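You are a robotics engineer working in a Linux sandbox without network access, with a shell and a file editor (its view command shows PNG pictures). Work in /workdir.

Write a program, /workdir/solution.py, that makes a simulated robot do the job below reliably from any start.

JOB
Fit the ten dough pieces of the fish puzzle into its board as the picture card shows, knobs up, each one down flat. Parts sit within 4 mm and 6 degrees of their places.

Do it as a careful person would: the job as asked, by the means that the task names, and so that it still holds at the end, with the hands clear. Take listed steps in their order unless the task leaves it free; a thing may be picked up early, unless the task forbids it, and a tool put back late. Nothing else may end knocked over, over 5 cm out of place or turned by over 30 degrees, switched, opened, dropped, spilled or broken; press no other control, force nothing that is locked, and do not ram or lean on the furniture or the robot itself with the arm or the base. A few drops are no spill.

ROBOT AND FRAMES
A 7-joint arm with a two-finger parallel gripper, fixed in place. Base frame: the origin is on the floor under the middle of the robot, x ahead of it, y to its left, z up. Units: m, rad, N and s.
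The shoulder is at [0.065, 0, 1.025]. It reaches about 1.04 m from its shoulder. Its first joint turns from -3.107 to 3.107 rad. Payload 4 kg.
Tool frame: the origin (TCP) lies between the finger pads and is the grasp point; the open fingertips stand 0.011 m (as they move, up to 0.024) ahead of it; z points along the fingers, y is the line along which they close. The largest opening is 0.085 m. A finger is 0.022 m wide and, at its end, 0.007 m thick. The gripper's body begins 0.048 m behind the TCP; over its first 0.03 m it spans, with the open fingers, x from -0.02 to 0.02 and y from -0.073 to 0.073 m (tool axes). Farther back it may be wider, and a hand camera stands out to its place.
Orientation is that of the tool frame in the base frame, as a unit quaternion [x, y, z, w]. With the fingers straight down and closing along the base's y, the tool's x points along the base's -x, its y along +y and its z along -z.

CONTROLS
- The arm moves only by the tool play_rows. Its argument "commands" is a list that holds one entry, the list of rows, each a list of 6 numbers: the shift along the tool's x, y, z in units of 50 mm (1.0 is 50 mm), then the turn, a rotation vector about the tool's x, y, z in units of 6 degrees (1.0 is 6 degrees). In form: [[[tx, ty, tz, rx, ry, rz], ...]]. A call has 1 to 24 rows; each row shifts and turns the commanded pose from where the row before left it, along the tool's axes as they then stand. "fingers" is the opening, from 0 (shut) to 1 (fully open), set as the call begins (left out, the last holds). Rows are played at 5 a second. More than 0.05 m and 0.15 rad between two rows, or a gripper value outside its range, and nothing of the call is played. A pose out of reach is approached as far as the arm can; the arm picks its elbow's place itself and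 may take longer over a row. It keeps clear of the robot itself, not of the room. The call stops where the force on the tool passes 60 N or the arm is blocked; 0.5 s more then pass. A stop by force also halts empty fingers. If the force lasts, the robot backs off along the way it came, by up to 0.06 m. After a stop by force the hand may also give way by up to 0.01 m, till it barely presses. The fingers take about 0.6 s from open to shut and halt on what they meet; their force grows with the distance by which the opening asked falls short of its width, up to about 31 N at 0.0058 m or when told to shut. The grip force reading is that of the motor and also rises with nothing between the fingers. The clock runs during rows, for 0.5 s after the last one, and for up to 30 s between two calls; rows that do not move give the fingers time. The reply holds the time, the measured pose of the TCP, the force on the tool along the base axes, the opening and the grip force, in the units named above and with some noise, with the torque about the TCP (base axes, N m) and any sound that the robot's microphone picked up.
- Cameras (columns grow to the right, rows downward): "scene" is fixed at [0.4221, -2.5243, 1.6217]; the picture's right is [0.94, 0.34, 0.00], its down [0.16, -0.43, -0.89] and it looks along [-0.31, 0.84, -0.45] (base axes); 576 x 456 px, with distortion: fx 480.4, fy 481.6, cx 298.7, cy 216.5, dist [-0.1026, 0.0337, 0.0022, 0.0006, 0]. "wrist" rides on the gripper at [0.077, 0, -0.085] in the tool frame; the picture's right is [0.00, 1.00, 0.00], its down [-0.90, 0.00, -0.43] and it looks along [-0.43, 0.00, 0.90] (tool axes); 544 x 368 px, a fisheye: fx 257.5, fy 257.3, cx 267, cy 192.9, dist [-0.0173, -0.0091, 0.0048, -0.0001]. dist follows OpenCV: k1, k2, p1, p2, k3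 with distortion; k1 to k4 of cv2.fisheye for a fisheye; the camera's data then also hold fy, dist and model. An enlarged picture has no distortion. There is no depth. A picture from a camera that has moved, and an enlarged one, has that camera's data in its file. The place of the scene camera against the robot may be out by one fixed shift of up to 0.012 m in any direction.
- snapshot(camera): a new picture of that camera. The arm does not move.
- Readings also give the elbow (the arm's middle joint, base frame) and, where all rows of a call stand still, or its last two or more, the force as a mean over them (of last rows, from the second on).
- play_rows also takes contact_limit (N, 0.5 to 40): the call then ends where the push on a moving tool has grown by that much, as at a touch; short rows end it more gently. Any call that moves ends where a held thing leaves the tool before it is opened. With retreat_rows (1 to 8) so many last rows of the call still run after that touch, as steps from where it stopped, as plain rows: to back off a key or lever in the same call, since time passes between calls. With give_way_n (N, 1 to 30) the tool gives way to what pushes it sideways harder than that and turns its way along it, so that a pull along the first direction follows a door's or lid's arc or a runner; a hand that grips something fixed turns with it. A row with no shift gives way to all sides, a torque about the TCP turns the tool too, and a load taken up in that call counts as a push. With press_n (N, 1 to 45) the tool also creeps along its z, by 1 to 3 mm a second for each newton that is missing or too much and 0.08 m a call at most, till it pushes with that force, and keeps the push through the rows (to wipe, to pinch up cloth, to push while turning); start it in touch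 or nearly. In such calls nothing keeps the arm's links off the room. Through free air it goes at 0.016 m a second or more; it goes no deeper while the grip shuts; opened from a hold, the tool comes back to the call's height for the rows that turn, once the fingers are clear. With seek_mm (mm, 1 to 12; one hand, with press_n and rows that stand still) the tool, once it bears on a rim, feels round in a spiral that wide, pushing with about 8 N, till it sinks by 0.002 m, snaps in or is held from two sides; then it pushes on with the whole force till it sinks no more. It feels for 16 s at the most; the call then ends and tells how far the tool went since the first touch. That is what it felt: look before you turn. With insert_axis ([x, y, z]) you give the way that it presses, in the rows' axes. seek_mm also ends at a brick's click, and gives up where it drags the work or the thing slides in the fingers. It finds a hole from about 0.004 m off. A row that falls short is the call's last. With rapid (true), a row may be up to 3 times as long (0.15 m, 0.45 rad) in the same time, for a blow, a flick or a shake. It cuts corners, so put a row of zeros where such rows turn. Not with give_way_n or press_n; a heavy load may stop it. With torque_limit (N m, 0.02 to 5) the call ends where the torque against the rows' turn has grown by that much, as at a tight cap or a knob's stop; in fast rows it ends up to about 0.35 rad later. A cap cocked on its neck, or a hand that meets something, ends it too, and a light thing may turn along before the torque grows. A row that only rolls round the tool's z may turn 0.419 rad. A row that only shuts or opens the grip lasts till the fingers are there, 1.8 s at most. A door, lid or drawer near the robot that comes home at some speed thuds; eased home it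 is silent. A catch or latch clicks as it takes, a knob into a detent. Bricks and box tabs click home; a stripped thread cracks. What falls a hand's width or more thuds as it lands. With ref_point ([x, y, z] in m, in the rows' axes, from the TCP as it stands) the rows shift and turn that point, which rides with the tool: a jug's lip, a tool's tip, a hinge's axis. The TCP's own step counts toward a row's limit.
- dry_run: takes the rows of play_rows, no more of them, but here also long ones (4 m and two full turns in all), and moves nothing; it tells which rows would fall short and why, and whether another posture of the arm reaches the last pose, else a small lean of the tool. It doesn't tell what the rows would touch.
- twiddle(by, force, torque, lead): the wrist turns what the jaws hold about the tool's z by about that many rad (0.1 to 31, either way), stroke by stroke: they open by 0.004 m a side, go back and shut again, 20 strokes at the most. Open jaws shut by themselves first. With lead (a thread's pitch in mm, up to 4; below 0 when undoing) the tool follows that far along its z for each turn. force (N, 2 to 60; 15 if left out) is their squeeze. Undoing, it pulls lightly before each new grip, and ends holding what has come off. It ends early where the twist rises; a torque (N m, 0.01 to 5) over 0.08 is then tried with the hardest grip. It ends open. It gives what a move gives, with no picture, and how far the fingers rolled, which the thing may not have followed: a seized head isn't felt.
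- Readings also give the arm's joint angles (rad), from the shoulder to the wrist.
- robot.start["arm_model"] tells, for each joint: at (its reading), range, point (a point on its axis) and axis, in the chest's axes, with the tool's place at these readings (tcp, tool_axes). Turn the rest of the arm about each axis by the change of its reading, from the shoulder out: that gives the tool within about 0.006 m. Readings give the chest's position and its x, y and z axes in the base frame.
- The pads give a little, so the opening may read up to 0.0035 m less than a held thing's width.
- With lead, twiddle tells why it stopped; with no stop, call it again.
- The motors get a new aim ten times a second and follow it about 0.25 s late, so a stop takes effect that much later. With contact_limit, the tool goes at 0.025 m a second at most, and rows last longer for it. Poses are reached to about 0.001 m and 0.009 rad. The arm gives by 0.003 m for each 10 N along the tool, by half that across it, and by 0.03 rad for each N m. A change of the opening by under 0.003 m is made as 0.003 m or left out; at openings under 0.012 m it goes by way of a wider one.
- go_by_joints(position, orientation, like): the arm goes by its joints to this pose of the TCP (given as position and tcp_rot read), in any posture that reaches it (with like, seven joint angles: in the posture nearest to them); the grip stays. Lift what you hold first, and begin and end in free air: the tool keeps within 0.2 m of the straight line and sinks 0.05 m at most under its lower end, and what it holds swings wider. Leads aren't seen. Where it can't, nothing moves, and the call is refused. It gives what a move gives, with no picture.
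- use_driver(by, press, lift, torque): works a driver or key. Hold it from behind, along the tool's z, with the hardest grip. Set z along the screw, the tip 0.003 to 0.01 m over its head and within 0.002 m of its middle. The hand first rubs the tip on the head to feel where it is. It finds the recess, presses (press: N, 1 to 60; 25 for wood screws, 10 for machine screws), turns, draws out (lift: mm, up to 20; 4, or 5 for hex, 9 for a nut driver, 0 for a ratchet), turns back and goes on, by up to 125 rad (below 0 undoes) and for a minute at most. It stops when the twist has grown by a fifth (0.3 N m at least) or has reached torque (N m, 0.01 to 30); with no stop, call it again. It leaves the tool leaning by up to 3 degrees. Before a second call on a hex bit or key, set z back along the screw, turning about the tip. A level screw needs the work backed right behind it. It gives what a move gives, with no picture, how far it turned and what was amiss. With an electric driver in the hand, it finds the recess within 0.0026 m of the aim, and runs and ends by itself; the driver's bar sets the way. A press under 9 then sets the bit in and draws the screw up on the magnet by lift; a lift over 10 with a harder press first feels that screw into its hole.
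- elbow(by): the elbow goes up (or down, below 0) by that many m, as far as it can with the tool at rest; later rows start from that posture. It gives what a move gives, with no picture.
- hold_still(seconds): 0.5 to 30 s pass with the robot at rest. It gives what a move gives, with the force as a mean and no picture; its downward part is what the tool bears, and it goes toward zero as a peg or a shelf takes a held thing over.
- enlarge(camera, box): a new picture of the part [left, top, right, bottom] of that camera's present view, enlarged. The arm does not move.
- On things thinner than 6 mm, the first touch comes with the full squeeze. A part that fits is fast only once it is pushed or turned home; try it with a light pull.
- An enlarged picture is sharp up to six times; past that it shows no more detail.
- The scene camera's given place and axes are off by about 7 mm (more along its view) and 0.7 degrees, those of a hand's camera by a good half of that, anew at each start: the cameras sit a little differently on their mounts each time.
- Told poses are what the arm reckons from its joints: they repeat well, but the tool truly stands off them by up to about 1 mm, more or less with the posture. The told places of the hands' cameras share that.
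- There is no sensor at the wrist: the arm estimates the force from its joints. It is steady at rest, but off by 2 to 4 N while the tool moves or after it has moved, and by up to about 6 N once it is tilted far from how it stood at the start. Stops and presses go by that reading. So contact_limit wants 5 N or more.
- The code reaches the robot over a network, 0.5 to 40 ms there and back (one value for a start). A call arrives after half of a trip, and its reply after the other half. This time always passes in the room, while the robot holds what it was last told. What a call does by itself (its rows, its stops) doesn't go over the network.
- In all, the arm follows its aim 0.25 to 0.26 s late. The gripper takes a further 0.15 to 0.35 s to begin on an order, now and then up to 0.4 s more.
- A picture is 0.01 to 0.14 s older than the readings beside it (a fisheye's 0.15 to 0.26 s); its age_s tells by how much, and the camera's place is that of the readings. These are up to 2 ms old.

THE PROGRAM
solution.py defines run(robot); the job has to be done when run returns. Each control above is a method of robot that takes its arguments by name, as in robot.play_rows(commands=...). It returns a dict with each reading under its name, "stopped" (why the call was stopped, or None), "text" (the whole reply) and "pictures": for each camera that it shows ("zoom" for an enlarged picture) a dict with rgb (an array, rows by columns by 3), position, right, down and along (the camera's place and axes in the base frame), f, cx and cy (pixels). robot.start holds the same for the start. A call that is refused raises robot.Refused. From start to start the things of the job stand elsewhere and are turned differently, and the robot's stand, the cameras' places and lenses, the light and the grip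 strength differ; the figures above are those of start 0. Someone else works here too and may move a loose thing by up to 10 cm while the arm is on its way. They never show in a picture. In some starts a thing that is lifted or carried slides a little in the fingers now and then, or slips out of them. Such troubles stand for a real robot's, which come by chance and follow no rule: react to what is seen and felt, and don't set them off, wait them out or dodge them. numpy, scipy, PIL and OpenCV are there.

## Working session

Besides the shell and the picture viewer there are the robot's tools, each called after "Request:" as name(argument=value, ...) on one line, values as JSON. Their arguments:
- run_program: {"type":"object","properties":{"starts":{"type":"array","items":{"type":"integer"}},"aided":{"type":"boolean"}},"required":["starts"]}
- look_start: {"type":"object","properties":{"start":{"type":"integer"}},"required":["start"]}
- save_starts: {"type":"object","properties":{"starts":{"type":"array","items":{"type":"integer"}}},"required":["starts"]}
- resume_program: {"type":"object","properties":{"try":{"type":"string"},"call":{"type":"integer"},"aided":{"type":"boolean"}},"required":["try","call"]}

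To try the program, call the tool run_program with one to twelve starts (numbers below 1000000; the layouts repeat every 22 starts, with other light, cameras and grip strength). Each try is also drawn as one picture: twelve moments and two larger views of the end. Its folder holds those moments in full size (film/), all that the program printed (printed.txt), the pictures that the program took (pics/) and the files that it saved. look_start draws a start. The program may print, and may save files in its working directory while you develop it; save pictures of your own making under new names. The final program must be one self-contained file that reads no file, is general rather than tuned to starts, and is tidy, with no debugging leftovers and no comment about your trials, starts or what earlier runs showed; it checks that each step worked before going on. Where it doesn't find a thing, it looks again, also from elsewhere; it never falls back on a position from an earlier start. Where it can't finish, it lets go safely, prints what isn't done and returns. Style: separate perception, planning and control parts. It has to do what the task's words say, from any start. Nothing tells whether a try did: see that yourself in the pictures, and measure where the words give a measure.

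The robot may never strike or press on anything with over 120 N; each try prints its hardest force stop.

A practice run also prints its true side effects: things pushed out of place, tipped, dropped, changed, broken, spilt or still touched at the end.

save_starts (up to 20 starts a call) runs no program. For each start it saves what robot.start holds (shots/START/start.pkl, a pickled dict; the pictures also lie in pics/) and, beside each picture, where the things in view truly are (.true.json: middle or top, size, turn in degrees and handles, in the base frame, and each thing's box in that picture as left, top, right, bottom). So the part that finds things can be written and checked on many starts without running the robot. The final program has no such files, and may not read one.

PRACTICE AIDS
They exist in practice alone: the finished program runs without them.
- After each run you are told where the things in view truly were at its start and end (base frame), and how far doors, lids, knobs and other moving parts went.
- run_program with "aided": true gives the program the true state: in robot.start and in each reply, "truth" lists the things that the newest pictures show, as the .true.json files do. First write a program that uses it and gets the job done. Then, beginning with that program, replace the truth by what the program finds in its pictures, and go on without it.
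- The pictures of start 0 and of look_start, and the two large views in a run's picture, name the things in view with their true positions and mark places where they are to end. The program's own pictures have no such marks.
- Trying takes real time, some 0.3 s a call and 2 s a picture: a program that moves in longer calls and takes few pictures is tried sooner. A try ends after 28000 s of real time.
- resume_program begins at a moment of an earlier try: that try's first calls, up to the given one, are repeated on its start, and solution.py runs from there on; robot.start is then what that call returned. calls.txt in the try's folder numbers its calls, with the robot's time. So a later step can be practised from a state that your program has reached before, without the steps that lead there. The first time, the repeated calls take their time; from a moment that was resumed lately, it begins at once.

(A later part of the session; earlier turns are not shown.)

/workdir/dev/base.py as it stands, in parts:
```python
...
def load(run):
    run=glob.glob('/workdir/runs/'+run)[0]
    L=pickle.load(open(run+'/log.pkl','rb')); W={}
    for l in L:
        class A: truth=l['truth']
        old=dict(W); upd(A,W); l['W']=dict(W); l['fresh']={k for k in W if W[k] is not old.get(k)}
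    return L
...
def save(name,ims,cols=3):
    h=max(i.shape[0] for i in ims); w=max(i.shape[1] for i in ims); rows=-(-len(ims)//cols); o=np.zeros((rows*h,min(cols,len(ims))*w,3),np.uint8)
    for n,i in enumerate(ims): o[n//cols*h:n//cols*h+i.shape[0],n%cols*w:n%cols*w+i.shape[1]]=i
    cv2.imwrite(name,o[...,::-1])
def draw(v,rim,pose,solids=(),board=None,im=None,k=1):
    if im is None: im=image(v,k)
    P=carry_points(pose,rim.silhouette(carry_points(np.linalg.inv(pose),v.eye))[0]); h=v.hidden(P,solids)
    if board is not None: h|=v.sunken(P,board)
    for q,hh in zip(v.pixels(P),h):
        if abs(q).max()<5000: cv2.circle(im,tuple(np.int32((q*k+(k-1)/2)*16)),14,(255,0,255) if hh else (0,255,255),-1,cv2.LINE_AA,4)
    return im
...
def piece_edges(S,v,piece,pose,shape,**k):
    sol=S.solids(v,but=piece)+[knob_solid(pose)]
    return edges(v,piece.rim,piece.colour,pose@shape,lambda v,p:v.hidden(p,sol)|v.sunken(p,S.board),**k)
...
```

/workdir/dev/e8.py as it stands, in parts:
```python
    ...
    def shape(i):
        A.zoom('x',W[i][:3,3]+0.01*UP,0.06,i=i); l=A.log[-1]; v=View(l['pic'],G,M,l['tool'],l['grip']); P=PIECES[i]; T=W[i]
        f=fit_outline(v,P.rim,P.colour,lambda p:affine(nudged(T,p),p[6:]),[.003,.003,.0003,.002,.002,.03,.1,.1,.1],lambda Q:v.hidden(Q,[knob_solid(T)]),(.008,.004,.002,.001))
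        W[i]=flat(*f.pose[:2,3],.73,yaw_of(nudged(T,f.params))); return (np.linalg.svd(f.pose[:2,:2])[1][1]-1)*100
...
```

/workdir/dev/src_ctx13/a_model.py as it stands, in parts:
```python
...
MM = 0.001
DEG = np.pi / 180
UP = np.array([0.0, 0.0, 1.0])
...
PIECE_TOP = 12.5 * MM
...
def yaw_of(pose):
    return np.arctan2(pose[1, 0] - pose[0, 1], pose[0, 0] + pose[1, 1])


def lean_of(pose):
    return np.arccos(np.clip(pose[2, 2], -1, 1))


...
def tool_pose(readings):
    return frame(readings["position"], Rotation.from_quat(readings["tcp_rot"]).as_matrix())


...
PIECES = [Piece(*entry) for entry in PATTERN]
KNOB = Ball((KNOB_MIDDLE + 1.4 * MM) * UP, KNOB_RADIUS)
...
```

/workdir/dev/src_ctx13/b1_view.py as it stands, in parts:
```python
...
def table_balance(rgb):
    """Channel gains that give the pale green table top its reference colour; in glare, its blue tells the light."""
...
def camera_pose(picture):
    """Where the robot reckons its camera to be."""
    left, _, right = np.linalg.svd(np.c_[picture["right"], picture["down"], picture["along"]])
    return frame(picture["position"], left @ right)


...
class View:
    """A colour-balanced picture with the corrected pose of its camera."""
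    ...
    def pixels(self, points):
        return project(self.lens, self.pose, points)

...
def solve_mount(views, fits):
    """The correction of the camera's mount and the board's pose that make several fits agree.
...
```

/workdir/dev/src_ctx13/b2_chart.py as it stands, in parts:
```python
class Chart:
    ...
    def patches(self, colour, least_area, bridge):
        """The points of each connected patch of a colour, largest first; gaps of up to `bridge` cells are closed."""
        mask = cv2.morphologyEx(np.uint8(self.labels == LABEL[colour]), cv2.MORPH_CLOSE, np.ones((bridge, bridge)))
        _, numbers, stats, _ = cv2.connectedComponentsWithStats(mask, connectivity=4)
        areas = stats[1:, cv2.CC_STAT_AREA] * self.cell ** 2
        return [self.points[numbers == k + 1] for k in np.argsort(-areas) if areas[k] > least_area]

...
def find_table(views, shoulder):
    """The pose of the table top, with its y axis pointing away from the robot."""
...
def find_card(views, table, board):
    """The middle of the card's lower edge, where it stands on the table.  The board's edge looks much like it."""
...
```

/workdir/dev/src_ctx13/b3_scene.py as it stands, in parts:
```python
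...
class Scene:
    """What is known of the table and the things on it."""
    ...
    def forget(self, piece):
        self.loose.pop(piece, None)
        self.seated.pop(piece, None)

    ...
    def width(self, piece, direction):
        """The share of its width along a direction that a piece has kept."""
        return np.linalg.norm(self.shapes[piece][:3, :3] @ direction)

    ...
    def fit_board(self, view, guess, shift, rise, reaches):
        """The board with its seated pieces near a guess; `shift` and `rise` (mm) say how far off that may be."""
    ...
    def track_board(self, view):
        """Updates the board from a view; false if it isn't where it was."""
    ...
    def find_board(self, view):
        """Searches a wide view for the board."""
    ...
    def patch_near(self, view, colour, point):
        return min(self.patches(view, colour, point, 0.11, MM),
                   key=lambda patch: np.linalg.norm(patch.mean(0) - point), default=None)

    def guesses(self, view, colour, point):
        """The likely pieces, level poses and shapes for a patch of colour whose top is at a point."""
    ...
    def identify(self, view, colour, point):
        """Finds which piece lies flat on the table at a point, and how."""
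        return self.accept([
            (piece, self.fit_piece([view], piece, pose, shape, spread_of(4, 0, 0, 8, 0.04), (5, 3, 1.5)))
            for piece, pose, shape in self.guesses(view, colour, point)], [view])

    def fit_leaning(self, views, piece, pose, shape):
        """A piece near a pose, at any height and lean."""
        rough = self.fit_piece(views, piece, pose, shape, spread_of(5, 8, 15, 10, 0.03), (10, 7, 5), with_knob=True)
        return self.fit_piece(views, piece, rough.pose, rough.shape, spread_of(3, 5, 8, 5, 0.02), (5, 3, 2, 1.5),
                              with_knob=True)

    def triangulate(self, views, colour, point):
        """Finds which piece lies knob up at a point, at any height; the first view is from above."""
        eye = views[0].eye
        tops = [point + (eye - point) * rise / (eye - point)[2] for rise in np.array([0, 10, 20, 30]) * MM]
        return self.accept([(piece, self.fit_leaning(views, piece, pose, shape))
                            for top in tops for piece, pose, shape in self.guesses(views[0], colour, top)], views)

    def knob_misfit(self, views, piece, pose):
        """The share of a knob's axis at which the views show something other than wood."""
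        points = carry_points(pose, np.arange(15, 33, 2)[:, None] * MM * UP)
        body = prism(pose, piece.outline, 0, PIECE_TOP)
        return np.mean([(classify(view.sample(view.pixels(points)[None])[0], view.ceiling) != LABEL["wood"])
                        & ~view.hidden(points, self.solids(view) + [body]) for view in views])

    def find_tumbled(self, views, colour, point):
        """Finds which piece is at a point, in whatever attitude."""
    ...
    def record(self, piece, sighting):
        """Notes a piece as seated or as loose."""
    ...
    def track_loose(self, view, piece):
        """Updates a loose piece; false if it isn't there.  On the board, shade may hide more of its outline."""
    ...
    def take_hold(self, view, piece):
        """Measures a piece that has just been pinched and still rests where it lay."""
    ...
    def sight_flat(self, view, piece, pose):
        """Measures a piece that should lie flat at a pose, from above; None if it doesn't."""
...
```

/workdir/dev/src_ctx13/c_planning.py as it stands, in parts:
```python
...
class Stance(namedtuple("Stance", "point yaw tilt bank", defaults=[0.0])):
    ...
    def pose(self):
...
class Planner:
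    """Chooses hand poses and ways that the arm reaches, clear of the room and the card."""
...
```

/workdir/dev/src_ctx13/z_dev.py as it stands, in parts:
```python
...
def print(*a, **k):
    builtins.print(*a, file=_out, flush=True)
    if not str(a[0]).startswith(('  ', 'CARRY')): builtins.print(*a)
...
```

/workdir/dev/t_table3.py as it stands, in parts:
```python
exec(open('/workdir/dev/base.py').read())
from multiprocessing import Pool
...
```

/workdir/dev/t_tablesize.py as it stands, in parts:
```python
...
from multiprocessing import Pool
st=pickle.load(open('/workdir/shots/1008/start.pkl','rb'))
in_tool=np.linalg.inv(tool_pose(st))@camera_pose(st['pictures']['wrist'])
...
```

View /tmp/v.png

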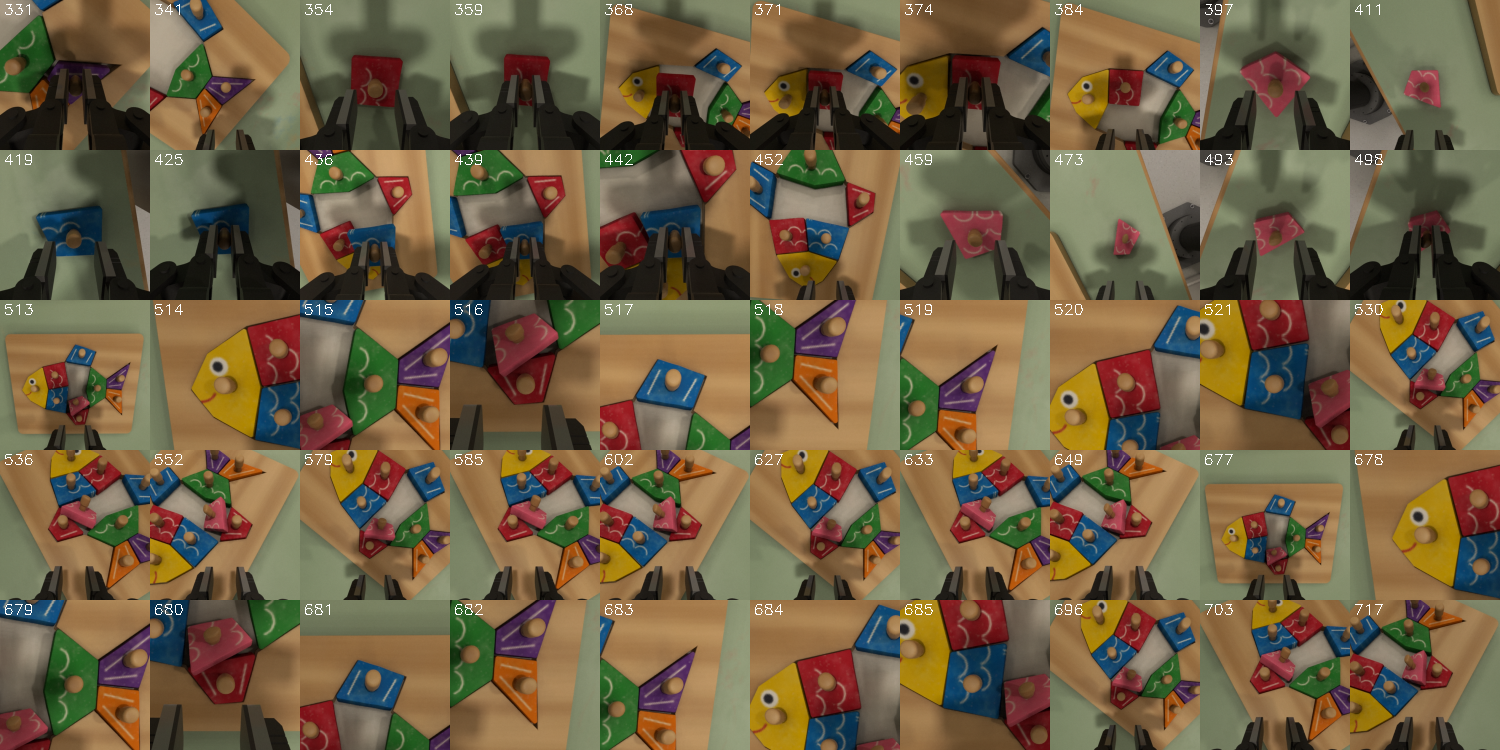

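```bash
cd /workdir && cat src/a_model.py
```

```text
"""Fit the ten knobbed dough pieces of the fish puzzle into its board.

The file has four parts: the model of the puzzle and the hand, perception
(wrist camera only), planning, and control.  Units are m, rad and N.
"""
from collections import namedtuple
from contextlib import suppress
from heapq import heappop, heappush
from itertools import product

import cv2
import numpy as np
from scipy.ndimage import gaussian_filter1d
from scipy.optimize import least_squares
from scipy.spatial.transform import Rotation

# ======================================================================
# Model
# ======================================================================

MM = 0.001
DEG = np.pi / 180
UP = np.array([0.0, 0.0, 1.0])

# Corners of the cutting pattern in the board's frame (mm, head toward -x).
NODES = dict(
    nose=(-126, -2), h1=(-108, 28), h2=(-72, 50), m1=(-62, 0), h3=(-72, -48), h4=(-108, -27),
    t1=(-22, 60), c1=(-14, 8), b1=(-22, -58), t2=(36, 50), c2=(26, -4), b2=(36, -46),
    t3=(74, 22), b3=(74, -20), c3=(74, 2), tm=(112, -2), tt=(126, 58), tb=(120, -64),
    f1=(2, 94), f2=(48, 80), g1=(2, -90), g2=(26, -88))
FISH = "h4 h3 b1 g1 g2 b2 b3 tb tm tt t3 t2 f2 f1 t1 h2 h1 nose"
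# The picture on the card: name, colour and corners of each piece.
PATTERN = (
    ("head", "yellow", "nose h4 h3 m1 h2 h1"),
    ("upper front", "red", "m1 c1 t1 h2"),
    ("lower front", "blue", "h3 b1 c1 m1"),
    ("upper middle", "orange", "c1 c2 t2 t1"),
    ("lower middle", "pink", "b1 b2 c2 c1"),
    ("rear", "green", "b2 b3 t3 t2 c2"),
    ("upper tail", "purple", "c3 tm tt t3"),
    ("lower tail", "orange", "b3 tb tm c3"),
    ("top fin", "blue", "t1 t2 f2 f1"),
    ("belly fin", "red", "b1 g1 g2 b2"))

TABLE_HEIGHT = 0.73          # nominal; measured during the camera calibration
TABLE_HALF = (0.420, 0.338)
BOARD_HALF = (0.150, 0.115)
BOARD_TOP = 16.7 * MM
RECESS_FLOOR = 7.8 * MM
PIECE_TOP = 12.5 * MM
KNOB_MIDDLE = 28 * MM
KNOB_TOP = 34 * MM
KNOB_RADIUS = 7 * MM
GRIP_SQUASH = 0.14           # by this share the dough gets narrower between the fingers
CARD_HALF_WIDTH, CARD_HEIGHT, CARD_LEAN = 0.17, 0.26, 26 * DEG

FINGERTIP = 24 * MM          # ahead of the TCP when nearly shut
FINGER_HALF_WIDTH = 11 * MM
# Spheres (x, y, z, radius) in the tool frame that enclose the hand and the wrist.
HAND = np.array([
    (0, 0.045, -0.06, 0.026), (0, -0.045, -0.06, 0.026), (0, 0, -0.10, 0.047),
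    (0, 0, -0.16, 0.047), (0, 0, -0.22, 0.047), (0, 0, -0.31, 0.065), (0.08, 0, -0.10, 0.03),
    (0.045, 0.02, -0.16, 0.035), (0.045, -0.02, -0.16, 0.035), (-0.035, 0, -0.12, 0.03)])


class Setback(Exception):
    """A step did not work; the job recovers and tries again."""


class Refusal(Setback):
    """The robot would not make a move."""


class Shortfall(Setback):
    """The arm stopped short of its aim."""


def wrap(angle):
    return (angle + np.pi) % (2 * np.pi) - np.pi


def unit(vectors):
    return vectors / (np.linalg.norm(vectors, axis=-1, keepdims=True) + 1e-12)


def frame(position=(0, 0, 0), axes=np.eye(3)):
    """A pose as a 4 x 4 matrix."""
    pose = np.eye(4)
    pose[:3, :3], pose[:3, 3] = axes, position
    return pose


def turn(vector):
    return Rotation.from_rotvec(vector).as_matrix()


def flat(x, y, z, yaw):
    """The pose of a thing that lies level."""
    return frame((x, y, z), turn(yaw * UP))


def carry_points(pose, points):
    return points @ pose[:3, :3].T + pose[:3, 3]


def nudged(pose, step):
    """The pose shifted by step[:3] and turned about its own origin by step[3:6], in base axes."""
    return frame(pose[:3, 3] + step[:3], turn(step[3:6]) @ pose[:3, :3])


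def difference(pose, other):
    """The step that takes `other` to `pose`."""
    return np.r_[pose[:3, 3] - other[:3, 3],
                 Rotation.from_matrix(pose[:3, :3] @ other[:3, :3].T).as_rotvec()]


def yaw_of(pose):
    return np.arctan2(pose[1, 0] - pose[0, 1], pose[0, 0] + pose[1, 1])


def lean_of(pose):
    return np.arccos(np.clip(pose[2, 2], -1, 1))


def tipped(pose):
    """Whether a piece leans too far to be taken by its knob."""
    return lean_of(pose) > 40 * DEG


def knob_of(pose):
    return carry_points(pose, KNOB_MIDDLE * UP)


def tool_pose(readings):
    return frame(readings["position"], Rotation.from_quat(readings["tcp_rot"]).as_matrix())


def hand_axes(tool):
    """Level axes that go with a tool pose: away from the camera, along the closing line, and up."""
    closing = unit(tool[:3, 1] * (1, 1, 0))
    return np.c_[np.cross(closing, UP), closing, UP]


def squash(direction, share):
    """The change of shape of a piece that is made narrower along one of its directions."""
    direction = unit(np.r_[direction, 0])
    return -share * np.outer(direction, direction)


def at_height(outline, z):
    return np.c_[outline, np.broadcast_to(z, len(outline))]


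def carry_outline(pose, outline):
    return outline @ pose[:2, :2].T + pose[:2, 3]


def depth_in(outline, points):
    """How far points lie inside a polygon; negative outside."""
    polygon = np.float32(outline / MM)
    return np.array([cv2.pointPolygonTest(polygon, (x / MM, y / MM), True) for x, y in points]) * MM


def edge_normals(outline):
    along = unit(np.roll(outline, -1, 0) - outline)
    return np.c_[along[:, 1], -along[:, 0]]


def grown(outline, by):
    """A counter-clockwise polygon with all its edges moved outward."""
    after = edge_normals(outline)
    before = np.roll(after, 1, 0)
    return outline + by * (before + after) / (1 + (before * after).sum(1, keepdims=True))


def hull(*outlines):
    corners = np.float32(np.concatenate(outlines) / MM)
    return cv2.approxPolyDP(cv2.convexHull(corners), 0.05, True)[:, 0] * MM


def centroid(outline):
    following = np.roll(outline, -1, 0)
    cross = outline[:, 0] * following[:, 1] - outline[:, 1] * following[:, 0]
    return ((outline + following) * cross[:, None]).sum(0) / (3 * cross.sum())


def pattern_outline(corners):
    return np.array([NODES[name] for name in corners.split()]) * MM


def rectangle(half):
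    return np.array([(-1, -1), (1, -1), (1, 1), (-1, 1)]) * np.array(half)


def rim_samples(outline, margin, spacing):
    """Points along the straight parts of a polygon, and the outward normal at each."""
    points, normals = [], []
    for start, end, normal in zip(outline, np.roll(outline, -1, 0), edge_normals(outline)):
        length = np.linalg.norm(end - start)
        share = np.linspace(margin, length - margin, int((length - 2 * margin) / spacing) + 1) / length
        points.append(start + share[:, None] * (end - start))
        normals.append(np.tile(normal, (len(share), 1)))
    return np.concatenate(points), np.concatenate(normals)


class Rim(namedtuple("Rim", "upper lower normals")):
    """Points along a solid's upper and lower edge, and the outward normal at each."""

    def silhouette(self, eye):
        """The points that the eye sees farthest out, with their normals and tangents."""
        slope = ((eye - self.upper) * self.normals).sum(1) / (eye[2] - self.upper[:, 2])
        drop = self.lower - self.upper
        side_seen = (drop * self.normals).sum(1) > slope * drop[:, 2]
        return np.where(side_seen[:, None], self.lower, self.upper), self.normals, np.cross(UP, self.normals)

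    def carried(self, pose):
        normals = unit(self.normals @ np.linalg.inv(pose[:3, :3]))
        return Rim(carry_points(pose, self.upper), carry_points(pose, self.lower), normals)


class Ball(namedtuple("Ball", "centre radius")):
    """The head of a knob."""

    def silhouette(self, eye):
        """Like a rim's, without the part where the stem shows."""
        sight = unit(eye - self.centre)
        first = unit(np.cross(sight, (1, 0, 0)))
        angles = np.arange(0, 360, 9)[:, None] * DEG
        normals = np.cos(angles) * first + np.sin(angles) * np.cross(sight, first)
        normals = normals[normals[:, 2] > -0.06]
        return self.centre + self.radius * normals, normals, np.cross(sight, normals)


def rim_of(outline, upper, lower, margin, spacing, side=1):
    """The rim along an outline; `upper` and `lower` are (offset, height) in mm; side -1 is a hole."""
    points, normals = rim_samples(outline, margin * MM, spacing * MM)
    edges = [at_height(points + offset * MM * normals, z * MM) for offset, z in (upper, lower)]
    return Rim(*edges, side * at_height(normals, 0))


class Piece:
    """One piece.  Its origin lies on its underside, below the knob."""

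    def __init__(self, name, colour, corners):
        self.name, self.colour = f"{colour} {name}", colour
        outline = grown(pattern_outline(corners), -0.7 * MM)
        middle = centroid(outline)
        self.outline = outline - middle
        self.place = flat(*middle, RECESS_FLOOR, 0)
        self.radius = np.linalg.norm(self.outline, axis=1).max()
        self.corners = np.r_[at_height(self.outline, 0), at_height(self.outline, PIECE_TOP)]
        self.rim = rim_of(self.outline, (-0.05, 12.0), (-0.05, 1.3), 3.5, 1.2)

    def lies_flat(self, pose, height):
        """Whether all corners are down at a height, and none rests on the board or on another piece."""
        corners = carry_points(pose, at_height(self.outline, 0))[:, 2] - height
        return abs(corners).max() < 4.5 * MM

    def offset(self, pose):
        """How far a pose in the board's frame is from the piece's place: distance and angle."""
        step = difference(pose, self.place)
        return np.linalg.norm(step[:2]), abs(step[5])


PIECES = [Piece(*entry) for entry in PATTERN]
KNOB = Ball((KNOB_MIDDLE + 1.4 * MM) * UP, KNOB_RADIUS)
RECESS = grown(pattern_outline(FISH), 0.7 * MM)
BOARD_RIM = Rim(*map(np.concatenate, zip(
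    rim_of(RECESS, (0, 16.2), (-0.7, 7.9), 4, 2, side=-1),
    rim_of(rectangle(BOARD_HALF), (-0.15, 16.7), (0, 0), 20, 4))))
```

```bash
cd /workdir && cat src/b1_view.py; cat src/z_dev.py; sed -n 392,512p runs/093_start140/calls.txt | awk '{printf "%s %s %s; ", $1,$2,substr($4,1,4)}'
```

```text
# ======================================================================
# Perception
# ======================================================================

# The colour of each surface in the same light, to which all pictures are balanced.
SURFACES = dict(
    table=(160, 180, 140), white=(220, 215, 185), wood=(216, 173, 107), yellow=(212, 174, 27), orange=(214, 114, 22),
    red=(177, 38, 43), pink=(217, 96, 110), green=(53, 139, 50), blue=(29, 111, 161), purple=(109, 66, 125))
LABEL = {name: number for number, name in enumerate(SURFACES)}
BURNT = 247    # above it, a channel of a picture may truly be any brighter


def chroma(rgb):
    rgb = rgb + np.float32(7)
    return rgb / rgb.sum(-1, keepdims=True)


def classify(rgb, ceiling):
    """The label of the surface whose colour is nearest, whatever the brightness.

    Channels over the `ceiling` are filled in for each surface, by the light that the other
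    channels ask for; the farther that is from the usual light, the less the surface counts.
    """
    surfaces = np.float32(list(SURFACES.values()))
    shades = chroma(surfaces)
    labels = (chroma(rgb) @ shades.T - (shades ** 2).sum(1) / 2).argmax(-1)
    glaring = (rgb > ceiling).any(-1)
    rgb = rgb[glaring][:, None]
    sound = rgb <= ceiling
    light = ((rgb * sound).sum(-1) + 1) / ((surfaces * sound).sum(-1) + 1)
    filled = np.where(sound, rgb, np.maximum(rgb, light[..., None] * surfaces))
    labels[glaring] = (((chroma(filled) - shades) ** 2).sum(-1) + (0.1 * np.log(light)) ** 2).argmin(-1)
    return labels


def table_balance(rgb):
    """Channel gains that give the pale green table top its reference colour; in glare, its blue tells the light."""
    pixels = cv2.blur(rgb, (5, 5)).reshape(-1, 3)[::3].astype(float)
    glaring = pixels[(pixels[:, 1] > BURNT) & (pixels[:, 2] < BURNT)]
    lit = pixels.sum(1) > 0.4 * np.percentile(pixels.sum(1), 90)
    pixels = pixels[lit & (pixels.max(1) < BURNT)]
    red, green, blue = (pixels / pixels.sum(1, keepdims=True)).T
    greenness = green - (red + blue) / 2
    pale = (abs(red - blue) < 0.16) & (greenness < 0.12)
    table = pixels[pale & (abs(greenness - np.percentile(greenness[pale], 94)) < 0.012)]
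    colour = np.median(table, 0)
    return SURFACES["table"] / colour * colour[2] / np.percentile(np.r_[table, glaring][:, 2], 85)


def camera_pose(picture):
    """Where the robot reckons its camera to be."""
    left, _, right = np.linalg.svd(np.c_[picture["right"], picture["down"], picture["along"]])
    return frame(picture["position"], left @ right)


def project(lens, pose, points):
    """Pixels of base-frame points, for a fisheye or an enlarged picture."""
    x, y, z = np.moveaxis((points - pose[:3, 3]) @ pose[:3, :3], -1, 0)
    if lens.get("model") == "fisheye":
        radius = np.hypot(x, y) + 1e-12
        angle = np.minimum(np.arctan2(radius, z), 1.5)
        scale = angle * np.polyval([*lens["dist"][::-1], 1], angle ** 2) / radius
    else:
        scale = 1 / np.maximum(z, 1e-6)
    return np.stack([lens["cx"] + lens["f"] * scale * x,
                     lens["cy"] + lens.get("fy", lens["f"]) * scale * y], -1)


def prism(pose, outline, bottom, top):
    """The bounding planes, in the base frame, of a convex outline drawn up between two heights."""
    normals = edge_normals(outline)
    planes = np.r_[np.c_[normals, np.zeros(len(normals)), -(normals * outline).sum(1)],
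                   [(0, 0, 1, -top), (0, 0, -1, bottom)]]
    return planes @ np.linalg.inv(pose)


def piece_solids(piece, pose):
    """What a piece hides; not the upper edge of a neighbour that lies level with it."""
    return [prism(pose, grown(piece.outline, 0.5 * MM), 0, PIECE_TOP - MM), knob_solid(pose)]


def knob_solid(pose):
    return prism(pose, rectangle((KNOB_RADIUS, KNOB_RADIUS)), PIECE_TOP, KNOB_TOP)


def hand_solids(tool, opening):
    """What the hand hides: the palm, and each finger's tip, backing and links, as outlines in (y, z)."""
    y = opening / 2 - 0.7 * MM
    tip = FINGERTIP + 0.3 * MM - 2 * opening ** 2
    parts = (
        (11.5 * MM, [(y, tip - 0.040), (y + 0.0085, tip - 0.040), (y + 0.0085, tip), (y, tip)]),
        (8 * MM, [(y + 0.003, tip - 0.06), (y + 0.0205, tip - 0.06), (y + 0.016, tip - 0.0135),
                  (y + 0.012, tip - 0.0085), (y + 0.003, tip - 0.0085)]),
        (14 * MM, [(y + 0.003, -0.09), (0.075, -0.09), (0.068, -0.05), (y + 0.022, tip - 0.040),
                   (y + 0.003, tip - 0.037)]))
    solids = [prism(tool, rectangle((0.022, 0.06)), -0.12, -0.053)]
    for side in (1, -1):
        axes = frame(axes=np.array([(0, 0, side), (side, 0, 0), (0, 1, 0)]))
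        solids += [prism(tool @ axes, np.array(outline), -half, half) for half, outline in parts]
    return solids


class View:
    """A colour-balanced picture with the corrected pose of its camera."""

    def __init__(self, picture, gains, told, mount, tool, opening):
        self.lens = picture
        self.rgb, self.ceiling = picture["rgb"] * np.float32(gains), BURNT * np.float32(gains)
        self.told = told
        self.pose = told @ mount
        self.eye = self.pose[:3, 3]
        self.tool = tool
        self.hand = hand_solids(tool, opening)

    def pixels(self, points):
        return project(self.lens, self.pose, points)

    def inside(self, pixels):
        height, width = self.rgb.shape[:2]
        u, v = np.moveaxis(pixels, -1, 0)
        within = (u > 1) & (v > 1) & (u < width - 2) & (v < height - 2)
        if self.lens.get("model") == "fisheye":
            within &= np.hypot(u - self.lens["cx"], v - self.lens["cy"]) < 0.98 * self.lens["f"]
        return within

    def sample(self, pixels):
        return cv2.remap(self.rgb, pixels.astype(np.float32), None, cv2.INTER_LINEAR,
                         borderMode=cv2.BORDER_REPLICATE)

    def hidden(self, points, solids=()):
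        """Which points lie behind the hand or one of the convex solids."""
        behind = np.zeros(len(points), bool)
        for planes in [*self.hand, *solids]:
            depth = points @ planes[:, :3].T + planes[:, 3]
            rate = (self.eye - points) @ planes[:, :3].T
            crossing = -depth / np.where(abs(rate) < 1e-12, 1e-12, rate)
            enter = np.where(rate < 0, crossing, 0).max(1)
            leave = np.where(rate >= 0, crossing, 1).min(1)
            behind |= np.maximum(enter, 0) < np.minimum(leave, 1)
        return behind

    def sunken(self, points, board):
        """Which points lie behind the board."""
        inverse = np.linalg.inv(board)
        local, eye = carry_points(inverse, points), carry_points(inverse, self.eye)
        share = (BOARD_TOP + 0.5 * MM - local[:, 2]) / (eye[2] - local[:, 2])
        exits = (local + share[:, None] * (eye - local))[:, :2]
        return (share > 0.01) & (abs(exits) < BOARD_HALF).all(1) & (depth_in(RECESS, exits) < 0.3 * MM)


def find_edges(view, centres, outward, colour, reach, grain):
    """Where a colour ends along lines in a picture.

    The lines run through `centres` along `outward`, `reach` pixels either way; `grain` is
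    the pixels to a millimetre.  Returns the offsets along the lines and which of them are good.
    """
    step = max(0.5, 0.12 * grain)
    side = int(max(2.5, 0.9 * grain) / step)
    half = int(reach / step) + 2 * side
    offsets = np.arange(-half, half + 1) * step
    lines = centres[:, None] + offsets[:, None] * outward[:, None]
    along = 0.5 * grain * outward[:, None, ::-1] * (1, -1)
    rgb = sum(view.sample(lines + shift * along) for shift in (-1, 0, 1)) / 3
    own = classify(rgb, view.ceiling) == LABEL[colour]

    # The rough place is where most of the colour lies inside and least outside.
    score = np.cumsum(np.where(own, 1.0, -1.0), 1) - 0.2 * abs(offsets) / step
    rough = score[:, 2 * side:-2 * side].argmax(1) + 2 * side
    rows = np.arange(len(rough))[:, None]
    strip = rough[:, None] + np.arange(-2 * side, 2 * side + 1)
    rgb, own = rgb[rows, strip], own[rows, strip]
    good = (own[:, :2 * side].mean(1) > 0.6) & (own[:, 2 * side + 1:].mean(1) < 0.4)
    good &= view.inside(lines[rows, strip]).all(1)

    # The exact place is the steepest fall of a signal that ignores shade on the outer surface.
    inner, outer = rgb[:, :side].mean(1), rgb[:, -side:].mean(1)
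    backdrop = unit(outer) * np.clip(np.linalg.norm(outer, axis=1, keepdims=True) / 60, 0, 1)
    signal = (rgb * unit(inner - (inner * backdrop).sum(1, keepdims=True) * backdrop)[:, None]).sum(2)
    fall = -gaussian_filter1d(signal, max(0.8 / step, side / 4), axis=1, order=1, mode="nearest")
    peak = fall[:, side:-side].argmax(1) + side
    before, top, after = fall[rows, peak[:, None] + (-1, 0, 1)].T
    good &= (top >= before) & (top >= after) & (top * side > 2)
    between = np.clip(0.5 * (before - after) / np.minimum(before - 2 * top + after, -1e-9), -1, 1)
    return offsets[rough] + (peak - 2 * side + between) * step, good


# Something to seek in pictures: a rim or ball, its colour, and a test for the points that a view can't see.
Feature = namedtuple("Feature", "solid colour obscured")


class Trace:
    """The edges that one view shows near a feature's silhouette."""

    def __init__(self, view, feature, pose, reach):
        solid, colour, obscured = feature
        local, normals, tangents = solid.silhouette(carry_points(np.linalg.inv(pose), view.eye))
        points = carry_points(pose, local)
        pixels = view.pixels(points)
        out = normals @ np.linalg.inv(pose[:3, :3])
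        along = unit(view.pixels(carry_points(pose, local + MM * tangents)) - pixels)
        outward = along[:, ::-1] * (1, -1)
        grain = ((view.pixels(points + MM * unit(out)) - pixels) * outward).sum(1)
        outward, grain = outward * np.sign(grain)[:, None], abs(grain)
        margin = (2.2 * grain[:, None] + 4) * outward
        seen = view.inside(pixels - margin) & view.inside(pixels + margin) & (grain > 0.05)
        seen &= ~obscured(view, points + 0.8 * MM * out)
        used, offsets, typical = np.flatnonzero(seen), np.zeros(0), 1.0
        if len(used):
            typical = np.median(grain[used])
            offsets, good = find_edges(view, pixels[used], outward[used], colour, reach / MM * typical, typical)
            used, offsets = used[good], offsets[good]
        self.view, self.solid, self.expected = view, solid, seen.sum()
        self.local, self.outward, self.grain = local[used], outward[used], grain[used]
        self.edges = pixels[used] + offsets[:, None] * self.outward
        # Errors along one edge go together, so a single sample counts for little.
        self.noise = np.full(len(used), max(0.5, 0.8 / typical) * MM)
        self.tolerance = np.full(len(used), max(0.25 * MM, 0.35 / typical * MM, 0.12 * reach))

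    def misses(self, pose):
        moved = self.view.pixels(carry_points(pose, self.local))
        return ((moved - self.edges) * self.outward).sum(1) / self.grain * MM

    def agreeing(self, pose):
        return int((abs(self.misses(pose)) < np.maximum(1.8 * self.tolerance, 0.65 * MM)).sum())


# support: the share of the rims in view that lies on an edge;
# length: how many of their samples do; extra: how many samples of a knob do.
Fit = namedtuple("Fit", "pose params covariance support length extra")


def fit_outline(views, features, build, spread, reaches):
    """Fits the silhouettes of a thing's features to the edges of their colours.

    `build` turns parameters into the thing's pose, `spread` is how far each parameter may be
    from zero, and `reaches` are the shrinking distances (mm) within which edges are sought.
    """
    spread = np.array(spread, float) + 1e-7
    params = np.zeros(len(spread))
    for reach in reaches:
        traces = [Trace(view, feature, build(params), reach * MM) for feature in features for view in views]
        outlines, others = ([trace for trace in traces if isinstance(trace.solid, kind)] for kind in (Rim, Ball))
        if sum(len(trace.edges) for trace in outlines) < 8:
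            return Fit(build(0 * params), 0 * params, np.diag(spread ** 2), 0.0, 0, 0)
        noise = np.concatenate([trace.noise for trace in traces])
        tolerance = np.concatenate([trace.tolerance for trace in traces])

        def misses(trial):
            pose = build(trial)
            return np.concatenate([trace.misses(pose) for trace in traces])

        miss = misses(params)
        slopes = np.array([misses(params + 1e-5 * axis) - miss for axis in np.eye(len(params))]).T / 1e-5
        for slack in (4, 2, 1.4, 1, 1):
            weights = 1 / (1 + (miss / (slack * tolerance)) ** 2) ** 2 / noise ** 2
            information = (slopes.T * weights) @ slopes + np.diag(spread ** -2)
            params = params - np.linalg.solve(information, slopes.T @ (weights * miss) + params / spread ** 2)
            miss = misses(params)
    pose = build(params)
    length, extra = (sum(trace.agreeing(pose) for trace in group) for group in (outlines, others))
    support = length / sum(trace.expected for trace in outlines)
    return Fit(pose, params, np.linalg.inv(information), support, length, extra)


def solve_mount(views, fits):
    """The correction of the camera's mount and the board's pose that make several fits agree.

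    Also returns how well they do, in units of the expected error.
    """
    arm_error = np.diag([0.3 * MM] * 3 + [0.001] * 3) ** 2
    weights = [np.linalg.cholesky(np.linalg.inv(fit.covariance + arm_error)).T for fit in fits]
    seen = [np.linalg.inv(view.pose) @ fit.pose for view, fit in zip(views, fits)]

    def errors(x):
        mount, board = nudged(np.eye(4), x[:6]), flat(*x[6:])
        misfits = [weight @ difference(view.told @ mount @ pose, board)
                   for view, pose, weight in zip(views, seen, weights)]
        return np.r_[np.concatenate(misfits), x[:3] / (4 * MM), x[3:6] / 0.007, (x[8] - TABLE_HEIGHT) / (2 * MM)]

    first = fits[0].pose
    solution = least_squares(errors, np.r_[np.zeros(6), first[:3, 3], yaw_of(first)], x_scale=MM)
    return nudged(np.eye(4), solution.x[:6]), flat(*solution.x[6:]), np.sqrt(np.mean(solution.fun ** 2))


class Camera:
    """Takes the wrist pictures.  It holds the colour balance and the correction of the mount."""

    def __init__(self, robot, readings):
        self.robot, self.readings = robot, readings
        self.lens = robot.start["pictures"]["wrist"]
        self.in_tool = np.linalg.inv(tool_pose(robot.start)) @ camera_pose(self.lens)
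        self.gains = np.ones(3)
        self.mount = np.eye(4)

    def view(self, picture):
        """The tool's axes are told most finely with the picture; its place is the one that the arm goes by."""
        readings = self.readings()
        tool = frame(readings["position"], camera_pose(picture)[:3, :3] @ self.in_tool[:3, :3].T)
        return View(picture, self.gains, tool @ self.in_tool, self.mount, tool, readings["grip_width"])

    def wide(self, rebalance=False):
        picture = self.robot.snapshot(camera="wrist")["pictures"]["wrist"]
        if rebalance:
            self.gains = table_balance(picture["rgb"])
        return self.view(picture)

    def close(self, tool, point, radius):
        """An enlarged view of a level disc."""
        angles = np.linspace(0, 2 * np.pi, 16)
        circle = point + radius * np.c_[np.cos(angles), np.sin(angles), np.zeros(16)]
        pixels = project(self.lens, tool @ self.in_tool @ self.mount, circle)
        size = np.array(self.lens["rgb"].shape[1::-1])
        low = np.clip(pixels.min(0), 0, size - 24)
        high = np.clip(pixels.max(0), low + 24, size)
        reply = self.robot.enlarge(camera="wrist", box=[int(side) for side in (*low, *high)])
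        return self.view(reply["pictures"]["zoom"])


import pickle, builtins, time, traceback
K = np.array([1e3, 1e3, 1e3, 57.3, 57.3, 57.3])
np.set_printoptions(precision=3, suppress=True, linewidth=200, legacy='1.25')
def show(s): return f"{np.round(s.fit.params*np.r_[K,100],2)} {s.fit.support:.2f} {s.fit.length}+{s.fit.extra}"
_LOG = []
_out = open('out.txt', 'w')
def print(*a, **k):
    builtins.print(*a, file=_out, flush=True)
    if not str(a[0]).startswith(('  ', 'CARRY')): builtins.print(*a)
class Proxy:
    def __init__(s, robot): s.r = robot; s.start = robot.start; s.Refused = robot.Refused; s.n = 0; s.last = robot.start
    def __getattr__(s, name):
        def call(**kw):
            r = getattr(s.r, name)(**kw); s.n += 1
            if name in ('snapshot', 'enlarge'):
                sc = s.job.scene; ix = PIECES.index
                pic = dict(r['pictures']['wrist' if name == 'snapshot' else 'zoom']); pic['rgb'] = cv2.imencode('.png', pic['rgb'])[1]
                _LOG.append(dict(n=s.n, pic=pic, truth=r.get('truth'), grip=s.last['grip_width'], gf=s.last['grip_force'], tool=s.job.camera.view(r['pictures']['wrist' if name == 'snapshot' else 'zoom']).tool, told=s.job.camera.view(r['pictures']['wrist' if name == 'snapshot' else 'zoom']).told, gains=s.job.camera.gains, mount=s.job.camera.mount,
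                    tag=[f.name for f in traceback.extract_stack() if f.name not in ('call', 'close', 'wide', 'look', 'look_down')][-1],
                    scene=dict(height=sc.height, table=sc.table, card=sc.card, board=sc.board, hold=sc.hold and (ix(sc.hold.piece), *sc.hold[1:]),
                               **{k: {ix(p): v for p, v in getattr(sc, k).items()} for k in ('loose', 'seated', 'shapes', 'pinched')})))
                print('  pic', len(_LOG) - 1, _LOG[-1]['tag'], 'call', s.n, 't', s.last['t'])
            else: s.last = r
            return r
        return call
def run(robot):
    p = Proxy(robot); p.job = Job(p); t = time.time()
    try: p.job.run()
    finally:
        pickle.dump(_LOG, open('log.pkl', 'wb')); sc = p.job.scene
        builtins.print('calls', p.n, 'pics', len(_LOG), 'real %.0f' % (time.time() - t), 'attempts', list(p.job.attempts.values()))
        if sc.seated: builtins.print('worst offset', np.round(np.max([q.offset(v) for q, v in sc.seated.items()], 0) * [1e3, 57.3], 2))
392 414.3 go_b; 393 415.2 play; 394 415.2 enla; 395 416.4 go_b; 396 417.3 play; 397 417.3 enla; 398 418.2 go_b; 399 419.1 play; 400 419.1 enla; 401 419.9 go_b; 402 420.8 play; 403 421.9 play; 404 422.8 play; 405 424.5 play; 406 425.6 play; 407 426.3 go_b; 408 427.2 play; 409 427.2 enla; 410 429.9 play; 411 431.2 elbo; 412 432.0 play; 413 432.7 go_b; 414 433.6 play; 415 434.5 play; 416 434.5 enla; 417 435.6 go_b; 418 436.5 play; 419 437.6 play; 420 438.7 play; 421 442.2 play; 422 443.3 play; 423 444.2 play; 424 445.7 play; 425 446.8 play; 426 447.6 play; 427 448.3 go_b; 428 449.2 play; 429 449.2 enla; 430 450.3 play; 431 452.0 play; 432 453.5 play; 433 455.0 play; 434 456.3 elbo; 435 457.8 play; 436 459.3 play; 437 460.4 elbo; 438 461.9 play; 439 463.0 elbo; 440 464.3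 play; 441 465.4 elbo; 442 466.7 play; 443 467.8 elbo; 444 468.5 play; 445 469.2 go_b; 446 470.1 play; 447 471.2 play; 448 471.2 enla; 449 472.2 go_b; 450 473.1 play; 451 474.2 play; 452 477.8 play; 453 477.8 enla; 454 479.3 play; 455 481.2 play; 456 483.1 play; 457 485.0 play; 458 486.9 play; 459 489.1 play; 460 489.6 play; 461 490.5 play; 462 491.6 play; 463 492.5 play; 464 493.9 play; 465 494.6 go_b; 466 495.5 play; 467 495.5 enla; 468 495.6 enla; 469 495.7 enla; 470 495.8 enla; 471 495.9 enla; 472 496.0 enla; 473 496.1 enla; 474 496.1 enla; 475 496.2 enla; 476 497.0 play; 477 497.7 go_b; 478 498.6 play; 479 498.6 snap; 480 499.8 play; 481 500.9 play; 482 501.7 go_b; 483 502.6 play; 484 502.6 enla; 485 504.5 play; 486 505.8 elbo; 487 506.5 play; 488 507.2 go_b; 489 508.1 play; 490 508.1 enla; 491 517.0 play; 492 521.1 play; 493 522.6 play; 494 524.1 play; 495 525.2 elbo; 496 526.8 play; 497 527.9 elbo; 498 529.4 play; 499 530.5 elbo; 500 532.3 play; 501 534.3 elbo; 502 535.0 play; 503 535.8 go_b; 504 536.7 play; 505 536.7 enla; 506 541.3 play; 507 542.2 play; 508 544.1 play; 509 545.4 play; 510 546.5 elbo; 511 548.6 play; 512 549.9 elbo; 
```

```bash
cd /workdir && cat > dev/t140.py <<'E'
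exec(open('/workdir/dev/base.py').read())
import json,os
d='/workdir/runs/093_start140/pics/'
files=sorted((int(f.split('_')[0]),f[:-4]) for f in os.listdir(d) if f.endswith('.png') and 'scene' not in f)
names=dict(files)
def pic(n):
    p=json.load(open(d+names[n]+'.json')); p['rgb']=cv2.imread(d+names[n]+'.png')[...,::-1].copy(); return p
st=pickle.load(open('/workdir/shots/1008/start.pkl','rb'))
in_tool=np.linalg.inv(tool_pose(st))@camera_pose(st['pictures']['wrist'])
wides=[n for n,f in files if 'wrist' in f]; zooms=[n for n,f in files if 'zoom' in f]
print(wides[:8],zooms[:8])
mount=np.eye(4)
g=table_balance(pic(wides[2])['rgb'])
def view(n,opening=0.028):
    p=pic(n); c=camera_pose(p); return View(p,g,c,mount,c@np.linalg.inv(in_tool),opening)
sc=Scene(); pl=Planner(st,sc,in_tool)
vs=[view(n) for n in wides[2:4]]
sc.table=find_table(vs,pl.shoulder); sc.find_board(vs[0]); sc.card=find_card(vs,sc.table,sc.board)
vs=[view(n) for n in zooms[:6]]; fits=[sc.fit_board(v,sc.board,10,6,(14,8,4,2,1)) for v in vs]
mount,sc.board,mis=solve_mount(vs,fits); sc.height=sc.board[2,3]; print(mis,sc.board[:3,3],yaw_of(sc.board)/DEG)
pink=PIECES[4]
v=view(397); pts=sc.patches(v,'pink',np.r_[v.eye[:2],0],0.25,2*MM); print(sc.identify(v,'pink',pts[0].mean(0)).name)
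for a,b in ((397,411),(459,473)):
    v=view(a); sc.track_loose(v,pink); P=sc.loose[pink]; sc.pinched[pink]=v.tool[:3,1]@P[:3,:3]
    s=sc.sight_flat(view(b),pink,P); print('->',s and np.linalg.svd(s.shape[:3,:3])[1]); sc.record(pink,s)
v=view(493); sc.track_loose(v,pink); P=sc.loose[pink]; sc.pinched[pink]=v.tool[:3,1]@P[:3,:3]
print('width',sc.width(pink,sc.pinched[pink]))
sc.take_hold(view(498,0.011),pink); print(np.linalg.svd(sc.hold.shape[:3,:3])[1]); sc.hold=None
for p in PIECES:
    if p not in (pink,PIECES[3]): sc.seated[p]=p.place
sc.track_board(view(513))
vs=[view(n) for n in (530,536,552)]
seat=(sc.board@pink.place)[:3,3]; point=sc.patch_near(vs[0],'pink',seat+PIECE_TOP*UP).mean(0)
sc.track_board(vs[0])
pickle.dump(dict(mount=mount,g=g,board=sc.board,height=sc.height,table=sc.table,card=sc.card,shape=sc.shapes[pink],pinched=sc.pinched[pink],point=point),open('/tmp/s140.pkl','wb'))
print(sc.triangulate(vs[:2],'pink',point)); print(sc.find_tumbled(vs,'pink',point))
P=sc.loose.get(pink)
if P is not None:
    save('/tmp/v.png',[draw(v,KNOB,P,im=draw(v,pink.rim,P@sc.shapes[pink])) for v in vs])
E
python dev/t140.py 2>&1 | cut -c1-200
```

```text
[0, 1, 9, 14, 62, 78, 86, 525] [19, 27, 33, 40, 49, 55, 63, 64]
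   find board 0.86 0.97 556
0.5642270361947318 [0.5  0.39 0.73] -47.89247346293523
   accept [('pink lower middle', 102, 0.79, 0.92), ('pink lower middle', -149, 0.29, 0.34), ('pink lower middle', -7, 0.27, 0.31)]
pink lower middle
   loose [ 0.   -0.    0.   -0.   -0.    0.01  0.  ] 0.93 121+0 [1. 1. 1. 1.]
   confirm pink lower middle [ 0.06  0.2   0.    0.    0.   -1.21 13.55] 0.88 132+0 [-0.1  -0.01  0.25  0.1  -0.5  -0.01  0.36] 0.83 125+37
-> [1.   1.   0.86]
   loose [-0.2   0.    0.   -0.   -0.    0.16 -0.  ] 0.78 100+0 [0.92 0.94 1.   1.  ]
   confirm pink lower middle [  2.56   4.45  -0.     0.    -0.   -11.86  15.07] 0.49 74+0 [-1.62 -3.24 -2.36  9.16 -3.45 -0.08 -0.19] 0.55 83+16
   confirm pink lower middle [  1.74   3.19  -0.     0.    -0.   -10.71  13.  ] 0.55 83+0 [-1.23 -2.33 -1.26  7.17 -2.33 -0.03  0.  ] 0.58 87+23
   confirm pink lower middle [ 0.48 -0.24  0.   -0.   -0.   -7.05 21.38] 0.74 111+0 [-0.6   0.05  1.11 -0.14 -1.92  0.08  0.42] 0.76 114+31
-> [1.   0.91 0.58]
   loose [ 0.07  0.28  0.   -0.   -0.    0.03 -0.  ] 0.73 91+0 [0.91 0.58 1.   1.  ]
width 0.8638971875653106
   pinched [-0.1   0.46  0.    0.   -0.   -0.15  2.98] 0.86 60+0
[1.   0.79 0.53]
   board [-0.04  0.07  0.2  -0.08  0.04 -0.  ] 0.75 826
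   board [ 0.07 -0.22 -0.13  0.17 -0.14  0.11] 0.69 588
   accept [('pink lower middle', -19, 0.59, 0.68), ('pink lower middle', -19, 0.59, 0.68), ('pink lower middle', -19, 0.59, 0.68)]
None
   tumbled pink lower middle -2.44 [0.47 0.35 0.76] [ 0.42 -0.22 -0.88] 152
<__main__.Piece object at 0x7f0e800d5220>
```

```bash
cd /workdir && cat >> dev/t140.py <<'E'
sc.forget(pink); ims=[]
for V in (vs[:2],vs):
    eye=V[0].eye
    tops=[point+(eye-point)*r/(eye-point)[2] for r in np.array([0,10,20,30])*MM]
    S=[sc.fit_leaning(V,p,pose,shape) for top in tops for p,pose,shape in sc.guesses(V[0],'pink',top)]
    S.sort(key=lambda s:-(s.fit.support+s.fit.length/len(V)/len(pink.rim.upper)))
    for s in S[:3]+S[-3:]: print(round(s.fit.support,2),s.fit.length,s.fit.extra,round(lean_of(s.pose)/DEG),round(yaw_of(s.pose)/DEG),s.pose[:3,3]*1e3,np.linalg.svd(s.shape[:3,:3])[1],sc.knob_misfit(vs,pink,s.pose))
s=S[0]
for v in vs:
    c=np.int32(v.pixels(s.pose[:3,3]+0.012*UP))*2
    im=piece_edges(sc,v,pink,s.pose,s.shape,k=2,reach=1.5); ims.append(im[c[1]-200:c[1]+200,c[0]-200:c[0]+200])
save('/tmp/v.png',ims)
E
python dev/t140.py 2>&1 | tail -12| cut -c1-200; grep -l tumbled runs/*/out.txt | tr '\n' ' '
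```

```text
0.68 177 34 28 -19 [480.05 360.91 746.41] [1.   0.94 0.58] 0.0
0.68 177 34 27 -19 [480.04 360.9  746.45] [1.   0.94 0.58] 0.0
0.68 177 34 28 -19 [480.06 360.91 746.41] [1.   0.94 0.58] 0.0
0.21 28 11 27 85 [482.1  359.28 730.09] [1.   1.   0.99] 0.48148148148148145
0.16 41 22 28 149 [478.98 361.24 747.76] [1.   0.83 0.55] 0.0
0.12 22 4 8 166 [483.19 357.97 743.65] [1.   0.96 0.58] 0.8148148148148148
0.66 255 55 29 -20 [480.89 360.39 746.64] [1.   0.92 0.58] 0.0
0.66 255 55 29 -20 [480.89 360.39 746.65] [1.   0.92 0.58] 0.0
0.65 254 55 29 -20 [480.89 360.39 746.65] [1.   0.92 0.58] 0.0
0.13 45 14 22 145 [485.33 359.62 744.64] [1.02 1.   0.59] 0.037037037037037035
0.13 24 21 11 -141 [483.52 365.43 730.58] [1.   1.   0.85] 0.37037037037037035
0.1 31 5 6 156 [482.7  360.78 742.91] [1.   0.97 0.58] 0.8148148148148148
runs/048_start14/out.txt runs/048_start20/out.txt runs/050_start14/out.txt runs/050_start20/out.txt runs/051_start24/out.txt runs/051_start26/out.txt runs/072_start59/out.txt runs/072_start63/out.txt runs/073_start71/out.txt runs/084_start85/out.txt runs/091_start130/out.txt runs/092_start106/out.txt 
```

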